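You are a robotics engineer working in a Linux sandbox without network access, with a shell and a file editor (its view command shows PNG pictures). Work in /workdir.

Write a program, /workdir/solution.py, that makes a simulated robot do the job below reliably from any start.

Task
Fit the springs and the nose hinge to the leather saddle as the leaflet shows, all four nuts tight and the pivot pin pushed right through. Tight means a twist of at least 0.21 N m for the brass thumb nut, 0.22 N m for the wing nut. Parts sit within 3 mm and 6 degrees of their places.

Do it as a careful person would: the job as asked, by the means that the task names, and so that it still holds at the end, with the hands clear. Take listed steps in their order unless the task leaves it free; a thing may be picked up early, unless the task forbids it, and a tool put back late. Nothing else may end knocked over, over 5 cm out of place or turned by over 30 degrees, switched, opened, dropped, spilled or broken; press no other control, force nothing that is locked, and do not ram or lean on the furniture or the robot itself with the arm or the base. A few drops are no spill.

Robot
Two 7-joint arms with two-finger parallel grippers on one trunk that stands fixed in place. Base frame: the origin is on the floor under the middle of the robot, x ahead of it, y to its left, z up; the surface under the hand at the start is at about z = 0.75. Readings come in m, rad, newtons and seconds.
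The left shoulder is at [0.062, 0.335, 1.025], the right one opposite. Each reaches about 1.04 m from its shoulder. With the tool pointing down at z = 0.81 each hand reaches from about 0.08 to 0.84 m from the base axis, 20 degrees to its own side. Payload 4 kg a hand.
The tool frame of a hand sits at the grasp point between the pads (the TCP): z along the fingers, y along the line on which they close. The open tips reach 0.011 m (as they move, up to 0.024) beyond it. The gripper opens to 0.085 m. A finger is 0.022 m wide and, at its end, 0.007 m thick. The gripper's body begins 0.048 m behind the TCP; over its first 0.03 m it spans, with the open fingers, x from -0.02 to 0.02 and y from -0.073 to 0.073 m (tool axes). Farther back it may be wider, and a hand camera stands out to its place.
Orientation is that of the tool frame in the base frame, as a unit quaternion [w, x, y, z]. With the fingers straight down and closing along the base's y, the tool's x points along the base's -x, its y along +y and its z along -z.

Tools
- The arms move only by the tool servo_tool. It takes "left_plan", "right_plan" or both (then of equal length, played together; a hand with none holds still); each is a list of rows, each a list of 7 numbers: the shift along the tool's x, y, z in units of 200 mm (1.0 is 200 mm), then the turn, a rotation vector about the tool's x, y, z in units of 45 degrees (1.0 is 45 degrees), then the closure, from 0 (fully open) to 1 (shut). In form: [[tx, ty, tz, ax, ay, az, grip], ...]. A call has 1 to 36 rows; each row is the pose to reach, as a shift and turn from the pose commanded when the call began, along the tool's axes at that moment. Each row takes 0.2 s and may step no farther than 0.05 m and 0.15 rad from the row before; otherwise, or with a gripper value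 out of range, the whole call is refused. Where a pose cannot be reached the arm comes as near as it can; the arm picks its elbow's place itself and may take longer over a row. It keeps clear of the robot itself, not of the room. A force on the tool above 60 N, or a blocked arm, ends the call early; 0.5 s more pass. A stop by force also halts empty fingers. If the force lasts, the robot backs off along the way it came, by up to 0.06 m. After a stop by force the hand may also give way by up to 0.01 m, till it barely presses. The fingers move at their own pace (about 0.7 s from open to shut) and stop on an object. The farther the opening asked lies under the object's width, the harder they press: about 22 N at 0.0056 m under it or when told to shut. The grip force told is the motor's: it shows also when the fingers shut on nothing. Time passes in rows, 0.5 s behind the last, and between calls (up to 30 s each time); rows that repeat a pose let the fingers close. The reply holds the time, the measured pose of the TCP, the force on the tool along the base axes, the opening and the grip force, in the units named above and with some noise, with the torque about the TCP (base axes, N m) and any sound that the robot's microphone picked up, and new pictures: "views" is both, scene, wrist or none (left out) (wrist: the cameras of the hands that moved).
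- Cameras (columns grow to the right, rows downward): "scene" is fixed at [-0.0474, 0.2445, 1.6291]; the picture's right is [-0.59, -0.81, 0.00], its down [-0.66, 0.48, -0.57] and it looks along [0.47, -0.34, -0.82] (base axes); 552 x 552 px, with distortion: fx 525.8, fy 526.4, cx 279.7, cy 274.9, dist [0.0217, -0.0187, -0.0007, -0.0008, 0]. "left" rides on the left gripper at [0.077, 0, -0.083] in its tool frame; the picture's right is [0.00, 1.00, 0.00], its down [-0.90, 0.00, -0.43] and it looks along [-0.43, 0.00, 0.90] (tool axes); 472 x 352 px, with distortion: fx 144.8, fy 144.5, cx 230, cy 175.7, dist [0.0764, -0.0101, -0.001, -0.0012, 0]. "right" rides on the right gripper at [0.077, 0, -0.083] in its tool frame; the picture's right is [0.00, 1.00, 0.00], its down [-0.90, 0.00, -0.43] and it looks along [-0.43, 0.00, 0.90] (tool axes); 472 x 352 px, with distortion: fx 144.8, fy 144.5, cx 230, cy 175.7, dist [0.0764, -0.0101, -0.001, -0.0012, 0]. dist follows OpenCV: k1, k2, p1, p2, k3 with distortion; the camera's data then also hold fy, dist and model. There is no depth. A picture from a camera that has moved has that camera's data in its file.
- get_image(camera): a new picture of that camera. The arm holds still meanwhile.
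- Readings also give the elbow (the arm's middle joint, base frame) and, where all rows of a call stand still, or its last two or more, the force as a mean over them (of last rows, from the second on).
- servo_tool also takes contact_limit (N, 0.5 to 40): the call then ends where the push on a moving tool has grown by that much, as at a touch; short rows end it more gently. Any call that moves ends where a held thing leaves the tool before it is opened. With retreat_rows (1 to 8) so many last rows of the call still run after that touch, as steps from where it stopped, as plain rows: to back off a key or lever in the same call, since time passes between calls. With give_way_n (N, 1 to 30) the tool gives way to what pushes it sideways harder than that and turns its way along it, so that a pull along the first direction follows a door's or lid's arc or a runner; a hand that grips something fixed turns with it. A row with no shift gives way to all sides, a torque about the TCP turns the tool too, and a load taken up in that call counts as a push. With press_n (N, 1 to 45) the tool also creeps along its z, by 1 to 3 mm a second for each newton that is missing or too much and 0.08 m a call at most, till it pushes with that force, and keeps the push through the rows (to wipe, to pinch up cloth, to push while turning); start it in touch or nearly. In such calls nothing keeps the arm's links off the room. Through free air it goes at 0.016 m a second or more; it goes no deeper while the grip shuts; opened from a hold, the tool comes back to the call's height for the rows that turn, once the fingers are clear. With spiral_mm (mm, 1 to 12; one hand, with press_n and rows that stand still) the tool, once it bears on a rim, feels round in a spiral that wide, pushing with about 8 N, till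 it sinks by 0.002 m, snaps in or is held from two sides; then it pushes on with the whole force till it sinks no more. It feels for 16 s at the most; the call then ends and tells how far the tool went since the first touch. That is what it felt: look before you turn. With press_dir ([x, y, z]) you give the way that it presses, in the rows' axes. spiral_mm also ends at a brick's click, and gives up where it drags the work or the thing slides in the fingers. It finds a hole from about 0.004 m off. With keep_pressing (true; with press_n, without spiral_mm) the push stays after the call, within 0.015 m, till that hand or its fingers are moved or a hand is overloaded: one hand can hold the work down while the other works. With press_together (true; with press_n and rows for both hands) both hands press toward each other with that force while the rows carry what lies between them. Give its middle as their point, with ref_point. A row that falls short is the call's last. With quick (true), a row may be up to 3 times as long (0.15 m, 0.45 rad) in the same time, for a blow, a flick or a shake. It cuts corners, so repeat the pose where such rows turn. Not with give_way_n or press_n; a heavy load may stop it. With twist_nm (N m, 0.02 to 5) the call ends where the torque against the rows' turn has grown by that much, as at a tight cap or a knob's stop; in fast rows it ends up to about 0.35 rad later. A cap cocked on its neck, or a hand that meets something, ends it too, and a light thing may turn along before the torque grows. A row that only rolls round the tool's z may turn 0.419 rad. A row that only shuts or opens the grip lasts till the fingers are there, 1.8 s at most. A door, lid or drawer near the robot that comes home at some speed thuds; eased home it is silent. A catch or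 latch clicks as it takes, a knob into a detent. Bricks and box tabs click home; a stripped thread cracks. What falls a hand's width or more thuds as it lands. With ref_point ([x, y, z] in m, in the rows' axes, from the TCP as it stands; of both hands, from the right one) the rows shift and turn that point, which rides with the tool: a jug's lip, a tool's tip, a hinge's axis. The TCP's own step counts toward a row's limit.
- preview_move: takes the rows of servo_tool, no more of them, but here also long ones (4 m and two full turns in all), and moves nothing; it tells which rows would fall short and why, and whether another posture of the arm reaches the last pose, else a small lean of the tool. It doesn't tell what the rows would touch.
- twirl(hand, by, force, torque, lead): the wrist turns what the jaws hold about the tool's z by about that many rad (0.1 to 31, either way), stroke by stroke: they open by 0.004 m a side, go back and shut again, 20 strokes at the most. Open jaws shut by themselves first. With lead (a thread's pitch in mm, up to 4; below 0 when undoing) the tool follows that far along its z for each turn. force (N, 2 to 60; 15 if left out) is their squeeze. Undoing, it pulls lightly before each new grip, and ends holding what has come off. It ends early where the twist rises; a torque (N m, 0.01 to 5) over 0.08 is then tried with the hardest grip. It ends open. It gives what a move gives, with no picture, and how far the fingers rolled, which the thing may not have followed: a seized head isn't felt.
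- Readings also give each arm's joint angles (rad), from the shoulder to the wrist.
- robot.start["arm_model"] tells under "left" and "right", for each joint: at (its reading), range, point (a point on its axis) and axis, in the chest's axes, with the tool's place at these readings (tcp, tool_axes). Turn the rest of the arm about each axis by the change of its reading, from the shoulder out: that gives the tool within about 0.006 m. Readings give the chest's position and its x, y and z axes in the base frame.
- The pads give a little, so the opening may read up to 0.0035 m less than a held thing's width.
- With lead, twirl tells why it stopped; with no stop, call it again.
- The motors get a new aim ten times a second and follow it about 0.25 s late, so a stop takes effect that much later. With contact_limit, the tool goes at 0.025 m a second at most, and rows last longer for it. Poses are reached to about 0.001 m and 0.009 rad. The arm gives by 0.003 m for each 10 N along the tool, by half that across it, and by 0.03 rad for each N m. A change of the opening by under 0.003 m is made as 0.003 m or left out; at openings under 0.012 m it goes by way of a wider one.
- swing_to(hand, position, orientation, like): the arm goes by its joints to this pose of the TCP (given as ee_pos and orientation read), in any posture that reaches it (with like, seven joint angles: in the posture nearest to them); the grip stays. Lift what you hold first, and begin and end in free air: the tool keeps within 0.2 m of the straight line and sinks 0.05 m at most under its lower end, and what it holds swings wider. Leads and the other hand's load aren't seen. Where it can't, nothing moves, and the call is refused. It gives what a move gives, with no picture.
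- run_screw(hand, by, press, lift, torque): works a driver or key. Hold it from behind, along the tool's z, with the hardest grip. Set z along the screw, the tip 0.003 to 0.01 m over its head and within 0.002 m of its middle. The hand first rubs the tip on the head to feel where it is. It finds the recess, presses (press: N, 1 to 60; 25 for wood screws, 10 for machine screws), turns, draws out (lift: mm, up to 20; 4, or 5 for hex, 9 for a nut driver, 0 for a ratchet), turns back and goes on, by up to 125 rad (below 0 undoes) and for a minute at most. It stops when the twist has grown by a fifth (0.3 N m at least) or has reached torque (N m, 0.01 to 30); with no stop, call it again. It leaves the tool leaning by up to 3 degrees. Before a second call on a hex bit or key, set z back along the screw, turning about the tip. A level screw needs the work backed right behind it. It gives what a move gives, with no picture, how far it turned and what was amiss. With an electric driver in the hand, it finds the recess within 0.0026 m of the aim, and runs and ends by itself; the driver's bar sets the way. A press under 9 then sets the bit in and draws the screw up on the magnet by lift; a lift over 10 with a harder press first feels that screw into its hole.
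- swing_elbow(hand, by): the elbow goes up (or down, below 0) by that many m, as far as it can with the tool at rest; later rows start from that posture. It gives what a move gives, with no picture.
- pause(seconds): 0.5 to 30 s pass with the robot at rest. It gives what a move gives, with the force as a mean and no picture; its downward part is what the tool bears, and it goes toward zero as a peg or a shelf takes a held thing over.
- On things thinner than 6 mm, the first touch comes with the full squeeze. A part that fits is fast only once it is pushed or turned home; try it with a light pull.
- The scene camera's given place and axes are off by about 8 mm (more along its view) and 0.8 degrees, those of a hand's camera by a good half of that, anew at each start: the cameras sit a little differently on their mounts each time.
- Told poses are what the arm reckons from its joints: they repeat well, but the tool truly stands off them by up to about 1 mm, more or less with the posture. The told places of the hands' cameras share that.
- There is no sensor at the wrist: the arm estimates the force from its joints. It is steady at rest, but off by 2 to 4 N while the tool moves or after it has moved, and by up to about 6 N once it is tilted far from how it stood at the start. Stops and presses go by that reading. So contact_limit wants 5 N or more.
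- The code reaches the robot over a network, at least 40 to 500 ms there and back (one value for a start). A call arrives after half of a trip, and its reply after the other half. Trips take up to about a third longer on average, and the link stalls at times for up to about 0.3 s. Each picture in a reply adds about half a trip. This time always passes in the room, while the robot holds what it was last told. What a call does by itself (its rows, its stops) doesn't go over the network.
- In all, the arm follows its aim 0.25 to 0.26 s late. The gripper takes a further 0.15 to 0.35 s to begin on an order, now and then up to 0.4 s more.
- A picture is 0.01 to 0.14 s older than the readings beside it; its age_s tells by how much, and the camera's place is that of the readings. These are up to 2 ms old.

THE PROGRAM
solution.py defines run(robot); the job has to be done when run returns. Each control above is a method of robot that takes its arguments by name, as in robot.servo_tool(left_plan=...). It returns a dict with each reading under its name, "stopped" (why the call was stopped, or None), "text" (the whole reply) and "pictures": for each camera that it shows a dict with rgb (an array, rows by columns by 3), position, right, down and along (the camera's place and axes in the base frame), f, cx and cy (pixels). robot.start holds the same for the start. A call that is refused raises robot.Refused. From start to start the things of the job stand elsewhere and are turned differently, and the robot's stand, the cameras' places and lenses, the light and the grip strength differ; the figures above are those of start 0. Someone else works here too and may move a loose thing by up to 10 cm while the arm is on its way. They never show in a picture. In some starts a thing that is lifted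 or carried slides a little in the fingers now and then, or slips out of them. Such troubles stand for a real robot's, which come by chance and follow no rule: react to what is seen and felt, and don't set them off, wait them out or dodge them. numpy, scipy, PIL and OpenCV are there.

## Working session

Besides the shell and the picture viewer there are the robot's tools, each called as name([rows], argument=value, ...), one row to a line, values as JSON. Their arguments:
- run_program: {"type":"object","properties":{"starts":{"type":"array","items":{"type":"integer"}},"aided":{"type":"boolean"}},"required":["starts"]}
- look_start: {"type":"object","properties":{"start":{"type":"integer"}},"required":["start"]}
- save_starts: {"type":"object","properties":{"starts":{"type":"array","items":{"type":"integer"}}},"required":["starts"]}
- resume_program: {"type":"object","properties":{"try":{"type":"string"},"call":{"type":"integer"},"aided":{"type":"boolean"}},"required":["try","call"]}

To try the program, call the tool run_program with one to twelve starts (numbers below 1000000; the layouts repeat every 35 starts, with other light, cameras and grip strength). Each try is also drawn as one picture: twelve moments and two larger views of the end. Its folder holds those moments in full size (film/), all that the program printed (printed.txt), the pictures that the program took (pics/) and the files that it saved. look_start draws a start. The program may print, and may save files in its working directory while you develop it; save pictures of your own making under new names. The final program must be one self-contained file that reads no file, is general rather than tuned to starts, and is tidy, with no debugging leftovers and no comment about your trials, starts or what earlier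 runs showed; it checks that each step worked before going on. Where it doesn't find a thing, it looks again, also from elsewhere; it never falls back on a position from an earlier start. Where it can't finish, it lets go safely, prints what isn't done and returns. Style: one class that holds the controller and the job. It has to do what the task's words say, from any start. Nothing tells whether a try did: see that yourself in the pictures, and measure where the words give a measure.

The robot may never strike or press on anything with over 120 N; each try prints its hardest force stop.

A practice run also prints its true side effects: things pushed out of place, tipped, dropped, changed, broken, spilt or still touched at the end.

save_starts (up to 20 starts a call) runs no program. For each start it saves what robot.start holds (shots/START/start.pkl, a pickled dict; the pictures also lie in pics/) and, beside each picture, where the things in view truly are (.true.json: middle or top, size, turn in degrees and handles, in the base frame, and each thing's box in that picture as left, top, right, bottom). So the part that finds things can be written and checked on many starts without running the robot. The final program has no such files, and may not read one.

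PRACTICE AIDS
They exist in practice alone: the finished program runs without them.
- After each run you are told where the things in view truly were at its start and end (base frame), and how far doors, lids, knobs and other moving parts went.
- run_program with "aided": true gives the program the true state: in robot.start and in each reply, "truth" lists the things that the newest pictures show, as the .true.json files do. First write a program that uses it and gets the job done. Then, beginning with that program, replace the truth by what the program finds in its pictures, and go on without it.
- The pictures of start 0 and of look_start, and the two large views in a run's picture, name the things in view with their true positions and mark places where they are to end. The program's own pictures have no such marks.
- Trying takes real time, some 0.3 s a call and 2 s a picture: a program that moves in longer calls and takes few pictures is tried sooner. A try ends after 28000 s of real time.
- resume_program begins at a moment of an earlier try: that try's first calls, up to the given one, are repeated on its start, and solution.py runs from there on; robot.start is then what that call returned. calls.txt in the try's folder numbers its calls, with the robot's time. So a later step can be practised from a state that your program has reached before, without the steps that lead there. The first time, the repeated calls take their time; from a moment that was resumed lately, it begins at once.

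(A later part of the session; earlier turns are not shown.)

```bash
cd /workdir && sed -n 1,340p src/f_job.py
```

```text
# ---------------------------------------------------------------- the job

SURVEY = [(-90, 20, -130), (-50, -10, -40), (-70, 50, 60), (-170, 210, 90), (30, 230, 90), (30, 430, 90), (-170, 430, 90)]
CLOSE_UPS = [(-80, 60), (-80, -60), (0, 0)]
PECKS = [0 * X] + [apply(turn(Z, degrees), ring * MM * X) for ring in (1, 2, 3) for degrees in range(0, 360, 60 // ring)]
ATTEMPTS = 26


class SaddleFitter:
    """Drives both arms through the leaflet. A step that goes wrong raises RuntimeError and is then tried anew."""

    def __init__(self, robot):
        self.robot, self.readings = robot, robot.start
        self.setbacks = (RuntimeError, robot.Refused)
        self.seats, self.things, self.decoys, self.outline = leaflet_steps(), [], [], None
        self.arms = [Record(**vars(arm_figures(robot.start, side)), opening=FULL_OPENING, load=None, parked=False,
                            slipping=False, mount=np.eye(4), grey=np.ones(3), saddle=None) for side in SIDES]
        for arm in self.arms:
            arm.aim = self.measured(arm)

    # ------------------------------------------------------------ single moves

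    def reading(self, arm, name):
        return np.array(self.readings[f'{arm.side}_{name}'])

    def joints(self, arm):
        return np.degrees(self.reading(arm, 'joint angles')) * arm.signs

    def measured(self, arm):
        pose = shift(self.reading(arm, 'ee_pos'))
        pose[:3, :3] = Rotation.from_quat(np.roll(self.reading(arm, 'orientation'), -1)).as_matrix()
        return pose

    def take_in(self, arm, reply, aim):
        """Notes a reply and the pose that the hand now holds; returns whether the call ran to its end."""
        self.readings, arm.parked = reply, False
        give = 8 + 0.5 * np.linalg.norm(self.reading(arm, 'contact_force'))
        astray = np.abs(step_between(aim, self.measured(arm))).max() > give
        arm.aim = self.measured(arm) if reply['stopped'] or astray else aim
        arm.slipping = 'left the tool' in (reply['stopped'] or '')
        if arm.slipping:
            self.readings = self.robot.pause(seconds=1)
        if arm.load and self.reading(arm, 'grip_width') < 2 * MM:
            part, arm.load = arm.load.part, None
            part.pose, part.lost = shift(*arm.aim[:2, 3], TABLE), True
            raise RuntimeError(f'the {part.kind.name} slipped out of the fingers')
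        if astray and not reply['stopped']:
            raise RuntimeError(f'the {arm.side} hand did not get where it was sent')
        return not reply['stopped']

    def play(self, arm, steps, openings, **limits):
        rows = [[*(step / [200, 200, 200, 45, 45, 45]).tolist(), float(np.clip(1 - opening / FULL_OPENING, 0, 1))]
                for step, opening in zip(np.array(steps), openings)]
        reply = self.robot.servo_tool(**{f'{arm.side}_plan': rows}, **limits)
        begin, arm.opening = arm.aim, openings[-1]
        arrived = self.take_in(arm, reply, begin @ nudge(steps[-1]))
        if "on the row's line" in (reply['stopped'] or ''):
            way = steps[-1][:3]
            arm.aim = begin @ nudge(steps[-1] * (step_between(begin, arm.aim)[:3] @ way) / max(way @ way, 1e-6))
        return arrived

    def glide(self, arm, step, stride=45, sweep=8, **limits):
        """Makes a step in even rows of at most stride mm and sweep degrees; returns whether nothing stopped it."""
        begin, step = arm.aim, np.array(step, float)
        count = int(np.ceil(max(np.linalg.norm(step[:3]) / stride, np.linalg.norm(step[3:]) / sweep, 1)))
        for done in range(0, count, 36):
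            steps = [np.r_[step_between(arm.aim, begin @ nudge(step * i / count))[:3], step[3:] * (i - done) / count]
                     for i in range(done + 1, min(done + 36, count) + 1)]
            if not self.play(arm, steps, [arm.opening] * len(steps), **limits):
                return False
        return True

    def move(self, arm, pose, stride=20):
        while np.abs(step := step_between(arm.aim, pose)).max() > 0.05 and not self.glide(arm, step, stride):
            if not arm.slipping:
                raise RuntimeError(f'the {arm.side} hand was stopped on its way')

    def push(self, arm, pose, stride=1, stops=30):
        """Feels the way to a pose in a straight line, going on after stops that give way; returns how far short it stays."""
        way, short = unit(pose[:3, 3] - arm.aim[:3, 3]), np.inf
        for _ in range(stops):
            arrived = self.glide(arm, step_between(arm.aim, pose), stride, contact_limit=5)
            before, short = short, (pose[:3, 3] - self.measured(arm)[:3, 3]) @ way
            if arrived or before - short < 0.3 * MM:
                break
        return short

    def peck(self, arm, above, below):
        """A push from one pose to another. Repeated stops let the hand creep aside, so its aim is first drawn to its reading."""
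        self.move(arm, above, 5)
        arm.aim = arm.aim @ nudge(step_between(arm.aim, self.measured(arm)) / 2)
        return self.push(arm, below)

    def set_opening(self, arm, opening):
        if opening != arm.opening:
            self.play(arm, np.zeros((1, 6)), [opening])
        return self.reading(arm, 'grip_width')

    def roll(self, arm, pose, sense, sweep=23, **limits):
        """Turns the hand about its own axis, in one sense, to the bearing and the height of a pose."""
        change = inverse(arm.aim) @ pose
        degrees = (sense * heading(change[:, 0]) + 55) % 360 - 55
        return degrees < 1 or self.glide(arm, [0, 0, change[2, 3] / MM, 0, 0, sense * degrees], sweep=sweep, **limits)

    def turn_joints(self, arm, joints, pose, splits=3):
        """Goes evenly by the joints, in stages where the curve is too wide for one call; returns whether it got there."""
        try:
            reply = self.robot.swing_to(hand=arm.side, position=pose[:3, 3].tolist(), like=np.radians(joints * arm.signs).tolist(),
                                        orientation=np.roll(Rotation.from_matrix(pose[:3, :3]).as_quat(), 1).tolist())
        except self.robot.Refused:
            halfway = (self.joints(arm) + joints) / 2
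            return (splits > 0 and self.turn_joints(arm, halfway, tool_at(arm, halfway), splits - 1)
                    and self.turn_joints(arm, joints, pose, splits - 1))
        if self.take_in(arm, reply, pose):
            return True
        if arm.slipping:
            return self.turn_joints(arm, joints, pose, splits)
        raise RuntimeError(f'the {arm.side} arm was stopped on its way')

    # ------------------------------------------------------------ getting about

    def scene(self, arm, *but):
        """Everything on the table, where this arm knows it to be."""
        but = [id(thing) for thing in (*but, arm.load and arm.load.part)]
        fitted = [(SADDLE, np.eye(4))] + [(seat.kind, seat.pose) for seat in self.seats if seat.filled]
        return ([thing for thing in self.things if id(thing) not in but and not thing.lost]
                + [Record(kind=part_kind, pose=arm.saddle @ pose, loose=False) for part_kind, pose in fitted])

    def is_clear(self, arm, path, points, margin):
        return all(room_round(pose, self.reading(arm, 'grip_width'), points, arm.load) > margin for pose in path)

    def travel(self, arm, pose, roll_room=0):
        """Takes the hand to a pose; where there is no direct way, the hand is held plumb in between."""
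        if self.swing(arm, pose, roll_room):
            return
        for each in (arm.aim, pose):
            between = reachable(arm, raised(plumb(each), TABLE + 0.25 - each[2, 3]))
            if between is not None:
                self.swing(arm, between)
        if not self.swing(arm, pose, roll_room):
            raise RuntimeError(f'the {arm.side} arm finds no free way')

    def swing(self, arm, pose, roll_room=0):
        """Takes the hand to a pose on the lowest way that clears everything; returns whether there was one."""
        points, step = cloud_of(self.scene(arm)), step_between(arm.aim, pose)
        if (np.linalg.norm(step[:3]) < 200 and np.linalg.norm(step[3:]) < 25 and not roll_room
                and self.is_clear(arm, line(arm.aim, pose, 8), points, 0.02)):
            self.move(arm, pose)
            return True
        for level in np.arange(min(arm.aim[2, 3], pose[2, 3]), TABLE + 0.45, 0.025):
            begin, end = at_level(arm, arm.aim, level), at_level(arm, pose, level, roll_room)
            goal = posture(arm, end, roll_room)
            if goal is None or not self.is_clear(arm, [begin, *line(begin, end, 16)], points, 0.03):
                continue
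            self.move(arm, begin, 30)
            if not self.is_clear(arm, [tool_at(arm, each) for each in np.linspace(self.joints(arm), goal, 30)], points, 0.024):
                continue
            if not self.turn_joints(arm, goal, end):
                return False
            self.move(arm, pose, 12)
            return True
        return False

    def park(self, arm):
        if not arm.parked:
            self.travel(arm, tool_pose([0.33, 0.58 * SIDES[arm.side], TABLE + 0.27], 90 * SIDES[arm.side]))
            arm.parked = True

    def make_room_for(self, arm):
        for other in self.arms:
            if other is not arm:
                self.park(other)

    # ------------------------------------------------------------ looking

    def look(self, arm):
        picture = self.robot.get_image(camera=arm.side)['pictures'][arm.side]
        arm.view = hand_view(picture, arm, self.measured(arm), self.reading(arm, 'grip_width'))
        return arm.view

    def look_from(self, arm, poses):
        """Pictures from the given tool poses, or from as near above them as there is room."""
        self.make_room_for(arm)
        points, views = cloud_of(self.scene(arm)), []
        for pose in poses:
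            options = (reachable(arm, raised(pose, lift)) for lift in np.arange(0, 0.25, 0.02))
            pose = next((each for each in options
                         if each is not None and room_round(each, FULL_OPENING, points) > 0.032), None)
            if pose is not None:
                self.travel(arm, pose)
                self.play(arm, np.zeros((1, 6)), [FULL_OPENING])
                views.append(self.look(arm))
        if not views:
            raise RuntimeError(f'the {arm.side} hand finds no place to look from')
        return views

    def look_at(self, arm, point, height=0.1, spin=0):
        yaw = heading(point - arm.shoulder) + spin
        return self.look_from(arm, [tool_pose(point + height * Z, yaw) @ shift(x * MM, y * MM, 0) for x, y in CLOSE_UPS])

    def look_over(self, arm, stations, spin=0):
        side = SIDES[arm.side]
        return self.look_from(arm, [arm.saddle @ tool_pose([x * MM, y * MM * side, 0.225], (yaw + spin) * side) @ shift(-0.077 * X)
                                    for x, y, yaw in stations])

    def learn_camera(self, arm):
        """Finds how the hand's camera sits and where the saddle is; returns the pictures taken for that."""
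        for spin in (0, 30, -30):
            views = self.look_over(arm, SURVEY[:3], spin)
            outcome = calibrate(views, arm.saddle) or calibrate(views, rough_saddle(views))
            if outcome:
                arm.mount, arm.saddle = outcome
                arm.grey = colour_cast(views, arm.saddle)
                return [hand_view(view.picture, arm, view.tool, view.opening) for view in views]
        raise RuntimeError('the saddle is not to be seen')

    def survey(self):
        """Finds the saddle and all that lies round it."""
        views = [hand_view(self.robot.start['pictures'][arm.side], arm, arm.aim, FULL_OPENING) for arm in self.arms]
        saddle, views = rough_saddle(views), []
        for arm in self.arms:
            arm.saddle = saddle
        for arm in self.arms:
            views += self.learn_camera(arm) + self.look_over(arm, SURVEY[3:])
        self.take_stock(views)
        for spin in (30, -30):
            if sum(thing.kind in (LEAFLET, BOARD) for thing in self.things) < 3:
                self.survey_again(spin)
        self.outline = cv2.convexHull(np.float32(cloud_of(self.scene(self.arms[0]))[1:, :2]))[:, 0]

    def take_stock(self, views):
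        """Keeps the loose things that are still in their places, and seeks the others on the table and on the saddle."""
        wanted = [LEAFLET, BOARD, BOARD] + [seat.kind for seat in self.seats if not seat.filled]
        earlier, self.things = self.things, [thing for thing in self.things if thing.kind is PEG]
        for thing in earlier:
            near = best_views(views, middle_of(thing)) or views
            if thing.kind in wanted and not thing.lost and fit(thing.kind, thing.pose, near, [2] * 6).score > 0.25:
                wanted.remove(thing.kind)
                self.things.append(thing)
        known, (x, y) = self.scene(self.arms[0]), self.arms[0].saddle[:2, 3]
        found = search_all(views, (x - 0.35, x + 0.3, y - 0.6, y + 0.6), wanted, known + self.decoys, on_saddle=bool(earlier))
        self.decoys = self.decoys if found else []
        self.things += [thing_at(each.kind, each.pose) for each in found]
        boards = [thing for thing in self.things if thing.kind is BOARD]
        if boards:
            self.things.append(thing_at(RAILS, find_rails(views, boards).pose))

    def survey_again(self, spin):
        views = []
        for arm in self.arms:
            views += self.look_over(arm, SURVEY[:1], spin)
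            self.track_saddle(arm, views[-1])
            views += self.look_over(arm, SURVEY[1:], spin)
        self.take_stock(views)

    def track_saddle(self, arm, view):
        """Brings the saddle's pose up to date; a hand that sees too little of it looks again from higher up."""
        before, saddle = arm.saddle, refine_saddle(view, arm.saddle)
        if saddle is None:
            self.move(arm, at_level(arm, arm.aim, TABLE + 0.27))
            view = self.look(arm)
            saddle = refine_saddle(view, rough_saddle([view]))
        if saddle is None:
            raise RuntimeError('the saddle is not to be seen')
        for each in self.arms:
            each.saddle = saddle @ np.linalg.inv(before) @ each.saddle

    def locate(self, arm, part, spin):
        """Measures a part and its neighbours from close by; a part that is gone is first sought round its last place."""
        if part.lost:
            views = self.look_at(arm, np.r_[middle_of(part)[:2], TABLE], 0.2, spin)
            found = search_all(views, around(middle_of(part), 0.17), [part.kind], self.scene(arm, part))
            if not found or found[0].score < 0.25:
                self.things = [thing for thing in self.things if thing is not part]
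                raise RuntimeError(f'the {part.kind.name} is nowhere near its last place')
            part.pose, part.lost = found[0].pose, False
        views = self.look_at(arm, middle_of(part), 0.1, spin)
        for thing in self.things:
            near = np.linalg.norm(middle_of(thing) - middle_of(part)) < 0.1 + thing.kind.radius
            if near and thing is not part and (thing.kind.grips or thing.kind is BOARD) and not thing.lost:
                seen = fit(thing.kind, thing.pose, views, (2, 2, 1, 1, 1, 3) if thing.loose else (3, 3, 0.01, 0.01, 0.01, 1))
                thing.pose = seen.pose if seen.score > 0.2 else thing.pose
        others = self.scene(arm, part)
        lookalikes = [thing for thing in others if thing.kind.grips or thing.kind is LEAFLET]
        found = pinpoint(part, [masking(view, lookalikes) for view in views], others)
        if found.score < 0.2 or len(part.failed_picks) >= (3 if found.score < 0.35 else 6):
            part.lost, part.failed_picks = True, []
            self.decoys.append(thing_at(DECOY, shift(middle_of(part))))
            raise RuntimeError(f'the {part.kind.name} is no longer where it was')
        part.steady = part.doubted and np.linalg.norm(middle_of(found) - middle_of(part)) < 5 * MM
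        part.pose, part.doubted = found.pose, False

    def is_seated(self, arm, seat, views):
        """Whether pictures show a part at its seat."""
        others = [thing for thing in self.scene(arm) if thing.kind.grips and not thing.loose]
        views = [masking(view, others) for view in views]
        goal = arm.saddle @ seat.pose
        seen = best_spin(seat.kind, goal, views, (1, 1, 2, 3, 3, 3))
        return (seen.score > 0.12 and np.linalg.norm(middle_of(seen) - apply(goal, seat.kind.middle)) < 3 * MM
                and angle_between(seen.pose[:3, 2], goal[:3, 2]) < 6)

    def look_at_seat(self, seat, spin=0):
        arm = seat.arm
        views = self.look_at(arm, apply(arm.saddle @ seat.pose, seat.kind.middle), 0.1, spin)
        self.track_saddle(arm, max(views, key=lambda view: len(rivets_seen(view, arm.saddle)[0])))
        return views

    def measure_clevis(self, spin):
        """Tightening turns the hinge a little on its studs; the seats in its clevis go along with it."""
        hinge, block, pin = (seat for seat in self.seats if seat.kind in (HINGE, BLOCK, PIN))
        arm = block.arm = self.arm_nearest((self.arms[0].saddle @ block.pose)[:3, 3])
        views = self.look_at_seat(block, spin)
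        views = [masking(view, [thing for thing in self.scene(arm) if thing.kind is WING_NUT]) for view in views]
        pivot = arm.saddle @ shift(*np.mean(NOSE_STUDS, 0) * MM, 0)
        seen = max((fit(HINGE, pivot @ turn(Z, yaw) @ inverse(pivot) @ arm.saddle @ hinge.pose, views, (1, 1, 0.5, 0.3, 0.3, 1),
                        (1.5, 1.5, 1.5)) for yaw in range(-2, 3)), key=score_of)
        if seen.score < 0.2:
            raise RuntimeError('the hinge is not to be made out')
        change = slid(hinge.pose, step_between(arm.saddle @ hinge.pose, seen.pose)[[0, 1, 5]]) @ inverse(hinge.pose)
        for seat in (hinge, block, pin):
            seat.pose = change @ seat.pose

    # ------------------------------------------------------------ handling parts

    def best_plan(self, part, goals_for, seat, favourite, ignored):
        plans = [plan_transfer(arm, part, goals_for(arm), self.scene(arm, part, *ignored), seat) for arm in self.arms]
        return min(filter(None, plans), key=lambda plan: plan.cost + 30 * (plan.arm is not favourite), default=None)

    def plan_for(self, part, seat, favourite, ignored=()):
        """A way to bring a part to its seat or, failing that, to lay it down so that it is handier or out of the way."""
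        plan = seat and self.best_plan(part, lambda arm: seat_goals(arm, seat), seat, favourite, ignored)
        if plan:
            return plan
        others, upright = self.scene(favourite, part), stance(part.kind)
        able = [arm for arm in self.arms if seat and reaches_seat(arm, seat, self.scene(arm, part))] or self.arms
        halfway = [(turn(Y, 78), self.arms)] if part.pose[2, 2] < -0.3 and not part.kind.reversible else []
        for attitude, arms in ((upright, able), (upright, self.arms), *halfway, (part.pose, self.arms)):
            if not plan:
```

```bash
cd /workdir && sed -n 341,680p src/f_job.py
```

```text
                spots = free_spots(part.kind, others, self.outline, arms, middle_of(part), 0 if seat else 0.1)
                goals = handy_goals(part.kind, resting_goals(part.kind, attitude, spots), others, arms)
                plan = self.best_plan(part, lambda arm: goals, None, favourite, ignored)
        return plan

    def arm_nearest(self, point):
        return min(self.arms, key=lambda arm: np.linalg.norm(point - arm.shoulder))

    def prepare(self, part, seat, spin):
        """Looks at a part with the hand that is to take it, and plans; returns None if no hand can."""
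        arm = self.arm_nearest(middle_of(part))
        plan = None if part.lost else self.plan_for(part, seat, arm)
        for _ in self.arms:
            arm = plan.arm if plan else arm
            self.locate(arm, part, spin)
            plan = self.plan_for(part, seat, arm)
            if not plan or plan.arm is arm:
                break
        return plan

    def free_up(self, part, seat, spin):
        """Moves the neighbour that keeps the hands from a part or, failing that, pushes the part into the open."""
        arm = self.arm_nearest(middle_of(part))
        neighbours = neighbours_of(part, self.scene(arm, part))
        unhindered = neighbours and self.plan_for(part, seat, arm, neighbours)
        if unhindered:
            hand = hand_at(unhindered.hold.width + unhindered.spare).in_view
            plan = self.prepare(min(neighbours, key=lambda each: gap_to(hand, unhindered.pick, cloud_of([each]))), None, spin)
            if plan:
                return self.carry_out(plan)
        self.shove(arm, part)

    def shove(self, arm, part):
        plan = plan_shove(arm, part, self.scene(arm, part), self.outline)
        if not plan:
            raise RuntimeError(f'there is no way to take the {part.kind.name}')
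        self.make_room_for(arm)
        self.travel(arm, plan.pose @ shift(-0.06 * Z))
        self.set_opening(arm, plan.opening)
        short = self.push(arm, plan.pose, 2, stops=3)
        if short > 5 * MM:
            part.failed_picks.append(plan.pose)
            self.move(arm, plan.pose @ shift(-0.06 * Z), 10)
            raise RuntimeError(f'the fingers met something beside the {part.kind.name}')
        self.set_opening(arm, 0)
        if short > 0.5 * MM or plan.opening:
            self.move(arm, raised(arm.aim, MM))
        short = self.push(arm, shift(plan.sweep) @ arm.aim, stops=6)
        self.set_opening(arm, plan.opening)
        self.move(arm, shift(0.03 * Z - 0.1 * plan.sweep) @ arm.aim, 5)
        part.pose = shift(max(SHOVE - short, 0) * unit(plan.sweep)) @ part.pose

    def carry_out(self, plan):
        self.make_room_for(plan.arm)
        self.take(plan)
        if plan.seat:
            self.fit_part(plan.arm)
        else:
            self.put_down(plan.arm, plan.goal)

    def take(self, plan):
        arm, part, hold = plan.arm, plan.part, plan.hold
        out = way_out(plan.pick)
        self.travel(arm, shift(0.065 * out) @ plan.pick)
        self.set_opening(arm, hold.width + plan.spare)
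        self.move(arm, shift(0.035 * out) @ plan.pick, 10)
        if not part.steady and has_moved(part, self.look(arm)):
            part.doubted = True
            raise RuntimeError(f'the {part.kind.name} seems to have moved')
        part.failed_picks.append(plan.pick)
        if self.push(arm, plan.pick, 2, stops=3) > 2 * MM:
            raise RuntimeError(f'the fingers met something beside the {part.kind.name}')
        if not hold.sure and abs(part.pose[2, 1]) > 0.12 and lowest(hand_at(hold.width).pads, plan.pick) < foot_of(part) + 4 * MM:
            self.push(arm, raised(plan.pick, -6 * MM), 0.5)
            self.move(arm, raised(arm.aim, tip_reach(hold.width) - tip_reach(arm.opening) + 0.5 * MM))
        if not hold.least - 4 * MM < self.set_opening(arm, 0) < hold.width + 3 * MM:
            self.set_opening(arm, hold.width + plan.spare)
            raise RuntimeError(f'the fingers did not close properly on the {part.kind.name}')
        plan.ideal, plan.grasp = plan.grasp, plan.grasp @ nudge(step_between(plan.pick, self.measured(arm)) * [1, 0, 1, 0, 0, 0])
        arm.load, part.failed_picks = plan, []
        if part.kind is WASHER and part.pose[2, 2] > 0.99 and hover_gap(part, self.scene(arm)) > 4 * MM:
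            self.things.append(thing_at(PEG, shift(*middle_of(part)[:2], TABLE)))
        self.move(arm, shift(0.035 * out) @ plan.pick, 7)

    def let_go(self, arm):
        load, arm.load = arm.load, None
        self.set_opening(arm, load.hold.width + 8 * MM)
        self.move(arm, shift(0.03 * way_out(arm.aim)) @ arm.aim, 10)

    def check_load(self, arm, view):
        """Notes where a part has slid in the fingers."""
        load = arm.load
        if load.hold.sure:
            pose = view.tool @ inverse(load.grasp)
            seen = part_in_hand(load.part.kind, pose, view)
            if seen is not None:
                load.grasp = inverse(seen) @ view.tool

    def put_down(self, arm, goal):
        load = arm.load
        self.travel(arm, raised(goal @ load.grasp, 0.03))
        self.check_load(arm, self.look(arm))
        self.move(arm, raised(goal @ load.grasp, 0.02), 10)
        short = self.push(arm, raised(goal @ load.grasp, -8 * MM))
        load.part.pose = raised(goal, short - 8 * MM)
        self.let_go(arm)

    def lay_aside(self, arm):
        """Puts a held part down on a free spot, or else back where it was taken."""
        load, others = arm.load, self.scene(arm)
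        load.seat, origin = None, load.pick @ inverse(load.ideal)
        spots = free_spots(load.part.kind, others, self.outline, [arm], arm.aim[:3, 3])
        goals = [goal for attitude in (load.goal, origin) for goal in resting_goals(load.part.kind, attitude, spots)]
        _, goal, _ = best_goal(load, with_turning(goals, arm.aim, load.grasp), surroundings(others, None))
        self.put_down(arm, origin if goal is None else goal)

    def insert(self, arm, seat, goal):
        """Feels a held part into its seat, trying to all sides where it is blocked.

        A part that is well in and goes no farther has most likely slid in the fingers; a picture has to tell.
        """
        load = arm.load
        beyond, leeway = (4 * MM, 3 * MM) if seat.kind is PIN else (0, 2 * MM) if load.fall else (2 * MM, 1.8 * MM)
        height, times_in = seat.length + HOVER - 3 * MM, 0
        for offset in PECKS:
            above, below = (goal @ shift(offset + each * Z) @ load.grasp for each in (height + 3 * MM, load.fall - beyond))
            short = self.peck(arm, above, below) - beyond
            height = load.fall + short
            times_in += height < min(seat.length - 8 * MM, load.fall + 10 * MM)
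            if short < leeway or times_in == 7:
                return
            self.move(arm, shift(3 * MM * goal[:3, 2]) @ arm.aim, 5)
        self.move(arm, goal @ shift((height + 3 * MM) * Z) @ load.grasp, 5)
        self.move(arm, goal @ shift((seat.length + HOVER) * Z) @ load.grasp, 5)
        raise RuntimeError(f'the {seat.name} does not go in')

    def fit_part(self, arm):
        load = arm.load
        seat, place = load.seat, inverse(arm.saddle) @ load.goal
        hover = place @ shift((seat.length + HOVER) * Z)
        for _ in range(3):
            self.travel(arm, arm.saddle @ hover @ load.grasp, ROLL_ROOM if seat.twist else 0)
            view = self.look(arm)
            self.check_load(arm, view)
            self.track_saddle(arm, view)
            if np.abs(step_between(arm.aim, arm.saddle @ hover @ load.grasp)).max() < 12:
                break
        else:
            raise RuntimeError('the saddle or the part does not stay in its place')
        if self.reading(arm, 'grip_width') < load.hold.width - 4 * MM:
            raise RuntimeError(f'the {seat.kind.name} has turned in the fingers')
        if np.linalg.norm(step_between(load.ideal, load.grasp)[:3]) > 12:
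            raise RuntimeError(f'the {seat.kind.name} has slid to the fingertips')
        goal, seat.arm, seat.part, seat.grasp = arm.saddle @ place, arm, load.part, load.ideal
        if seat.twist:
            pose = self.start_nut(arm, seat, goal) @ seat.grasp
            self.note_filled(seat)
            return self.tighten(arm, seat, pose)
        self.insert(arm, seat, goal)
        if seat.kind is HINGE:
            self.wedge_hinge(arm, goal)
        load.part.pose = goal
        self.let_go(arm)
        if self.is_seated(arm, seat, [self.look(arm)]):
            self.note_filled(seat)

    def note_filled(self, seat):
        self.things = [thing for thing in self.things if thing is not seat.part]
        seat.filled, seat.done, self.decoys = True, not seat.twist, []

    def wedge_hinge(self, arm, goal):
        """The hinge is nose-heavy; drawn toward the nose, its holes catch on the studs and it stays level."""
        self.move(arm, raised(arm.aim, MM))
        self.move(arm, shift(-1.8 * MM * goal[:3, 0]) @ arm.aim)
        self.move(arm, raised(arm.aim, -MM))

    # ------------------------------------------------------------ nuts

    def start_nut(self, arm, seat, goal):
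        """Feels a held nut onto its stud, gives it a first turn and lets go; returns the pose it then has."""
        load, top = arm.load, -np.inf
        beside = 3.5 * MM * load.grasp[:3, 1]
        for offset in [beside, *PECKS]:
            above, below = (goal @ shift(offset + (seat.length + each * MM) * Z) @ load.grasp for each in (4, -7))
            height = self.peck(arm, above, below)
            top = max(top, height)
            if MM < height < top - 1.2 * MM:
                break
            self.move(arm, above, 5)
        else:
            raise RuntimeError(f'the {seat.name} does not find the thread')
        nut = raised(arm.aim @ inverse(load.grasp), -0.7 * MM)
        poses = [screwed(nut, degrees) for degrees in np.linspace(0, FIRST_TURN, 32)]
        steps = [step_between(arm.aim, pose @ load.grasp) for pose in poses[:16]]
        self.play(arm, steps, [0] * 16)
        steps = [step_between(arm.aim, pose @ load.grasp) for pose in poses[16:]]
        self.play(arm, steps, [0] * 16)
        arm.load, seat.to_go = None, seat.length - 2 * MM - PITCH * FIRST_TURN / 360
        self.set_opening(arm, STROKES[seat.kind.name][1])
        return shift(0.7 * MM * Z + seat.kind.middle[2] * (Z - goal[:3, 2])) @ poses[-1]

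    def tighten(self, arm, seat, pose):
        """Runs a started nut down, stroke by stroke, from the tool pose at which its last turn ended."""
        stroke, opening = STROKES[seat.kind.name]
        while not seat.done and seat.to_go > (-1 if seat.kind is THUMB_NUT else -5) * MM:
            self.move(arm, rolled_like(pose, arm.aim))
            self.roll(arm, pose @ turn(Z, -stroke), -1)
            try:
                if abs(self.set_opening(arm, 0) - seat.kind.grips[0].width) > 5 * MM:
                    raise RuntimeError(f'the fingers lost the {seat.name}')
                pose = raised(pose, -np.clip(seat.to_go, 0, PITCH * stroke / 360))
                seat.to_go -= PITCH * stroke / 360
                seat.done = self.turn_nut(arm, seat, pose)
            finally:
                self.set_opening(arm, opening)
        if seat.kind is THUMB_NUT:
            seat.done = self.pinch_tight(arm, seat, pose)
        if not seat.done:
            raise RuntimeError(f'the {seat.name} does not get tight')
        self.move(arm, raised(arm.aim, 0.035), 10)

    def turn_nut(self, arm, seat, pose):
        """One stroke; returns whether it ended with the nut tight."""
        for _ in range(4):
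            if self.roll(arm, pose, 1, 23 if seat.to_go > MM else 6, twist_nm=0.35):
                return False
            if seat.to_go < 2 * MM and (seat.kind is THUMB_NUT or self.wrench(arm)):
                return seat.kind is WING_NUT
        raise RuntimeError(f'the {seat.name} binds on its way down')

    def regain_nut(self, seat):
        """Finds a started nut on its stud again, and goes on with it."""
        arm, views = seat.arm, self.look_at_seat(seat)
        goal = arm.saddle @ seat.pose
        seen = max((fit(seat.kind, goal @ turn(Z, spin) @ shift(share * seat.length * Z), views, (1, 1, 3, 1, 1, 10))
                    for spin in range(0, 180, 20) for share in (0, 0.4, 0.8)), key=score_of)
        if seen.score < 0.15:
            seat.filled, seat.part.pose, seat.part.lost = False, goal, True
            self.things.append(seat.part)
            raise RuntimeError(f'the {seat.name} has come off')
        change = inverse(goal) @ seen.pose
        seat.to_go = max(change[2, 3], 0)
        nut = leant_to(arm, goal @ shift(seat.to_go * Z) @ turn(Z, heading(change[:, 0])))
        poses = [nut @ turn(Z, spin) @ seat.grasp for spin in range(0, 360, seat.kind.period or 15)]
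        stroke, opening = STROKES[seat.kind.name]
        pose = next((pose for pose in poses if posture(arm, pose, stroke) is not None), poses[0])
        self.travel(arm, raised(pose, 0.035), stroke)
        self.set_opening(arm, opening)
        if self.push(arm, pose, 2) > 2 * MM:
            raise RuntimeError(f'the fingers met something beside the {seat.name}')
        self.roll(arm, pose @ turn(Z, stroke), 1)
        self.tighten(arm, seat, pose @ turn(Z, stroke))

    def wrench(self, arm):
        """Turns on in small steps; returns whether the twist at rest rose well over what is asked."""
        for _ in range(16):
            self.play(arm, np.tile([0, 0, 0, 0, 0, 3.0], (3, 1)), [0] * 3)
            if self.reading(arm, 'moment')[2] > 0.55:
                return True
        return False

    def pinch_tight(self, arm, seat, pose):
        """Turns a seated round nut as hard as the pads can; returns whether that is more than is asked."""
        for torque in (1.45 * seat.twist, 1.2 * seat.twist, 1.05 * seat.twist):
            self.move(arm, rolled_like(pose, arm.aim))
            self.readings = self.robot.twirl(hand=arm.side, by=3, force=60, torque=torque, lead=PITCH / MM)
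            arm.aim, arm.opening = self.measured(arm), self.reading(arm, 'grip_width')
            if 'rose to the torque' in self.readings['text']:
                return True
        return False

    # ------------------------------------------------------------ the whole

    def withdraw(self):
        """Frees and lifts both hands after a setback."""
        for arm in self.arms:
            try:
                if abs(self.joints(arm)[6]) > arm.limits[6] - 3:
                    self.glide(arm, [0, 0, 0, 0, 0, -15 * np.sign(self.joints(arm)[6])])
                if arm.aim[2, 3] < TABLE + 0.2:
                    self.move(arm, shift(0.03 * way_out(arm.aim)) @ arm.aim, 10)
                if arm.load:
                    self.lay_aside(arm)
            except self.setbacks as setback:
                print(f'While withdrawing: {setback}.')

    def advance(self, seat, attempt):
        """One step toward having a seat done."""
        spin = (0, 0, 30, -30)[attempt % 4]
        for arm in self.arms:
            if arm.load:
                self.lay_aside(arm)
        if seat.filled:
            return self.regain_nut(seat)
        if seat.part and not seat.twist and self.is_seated(seat.arm, seat, self.look_at_seat(seat, spin)):
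            return self.note_filled(seat)
        if seat.kind is BLOCK and (seat.part or not seat.arm):
            seat.part = None
            self.measure_clevis(spin)
        seat.part = None
        parts = [thing for thing in self.things if thing.kind is seat.kind]
        if not parts:
            return self.survey_again(spin)
        place = (self.arms[0].saddle @ seat.pose)[:3, 3]
        part = min(parts, key=lambda part: (part.tries // 5, not part.tries, np.linalg.norm(middle_of(part) - place)))
        part.tries += 1
        plan = self.prepare(part, seat, spin)
        stubborn = len(part.failed_picks) >= 2 and part.kind not in PROPPED
        if plan and not (stubborn and part.tries % 2):
            self.carry_out(plan)
        else:
            self.free_up(part, seat, spin)

    def fill(self, seat):
        for attempt in range(ATTEMPTS):
            try:
                self.advance(seat, attempt)
            except self.setbacks as setback:
                print(f'{seat.name}: {setback}.')
                self.withdraw()
            if seat.done:
                return
        raise RuntimeError(f'the {seat.name} could not be fitted')

    def work(self):
        try:
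            self.survey()
            for seat in self.seats:
                self.fill(seat)
            for arm in self.arms:
                self.park(arm)
        except self.setbacks as setback:
            print(f'Giving up: {setback}.')
            self.withdraw()
        missing = [seat.name for seat in self.seats if not seat.done]
        print('Not done: ' + ', '.join(missing) + '.' if missing else 'All parts are fitted and all four nuts are tight.')


def run(robot):
    SaddleFitter(robot).work()
```

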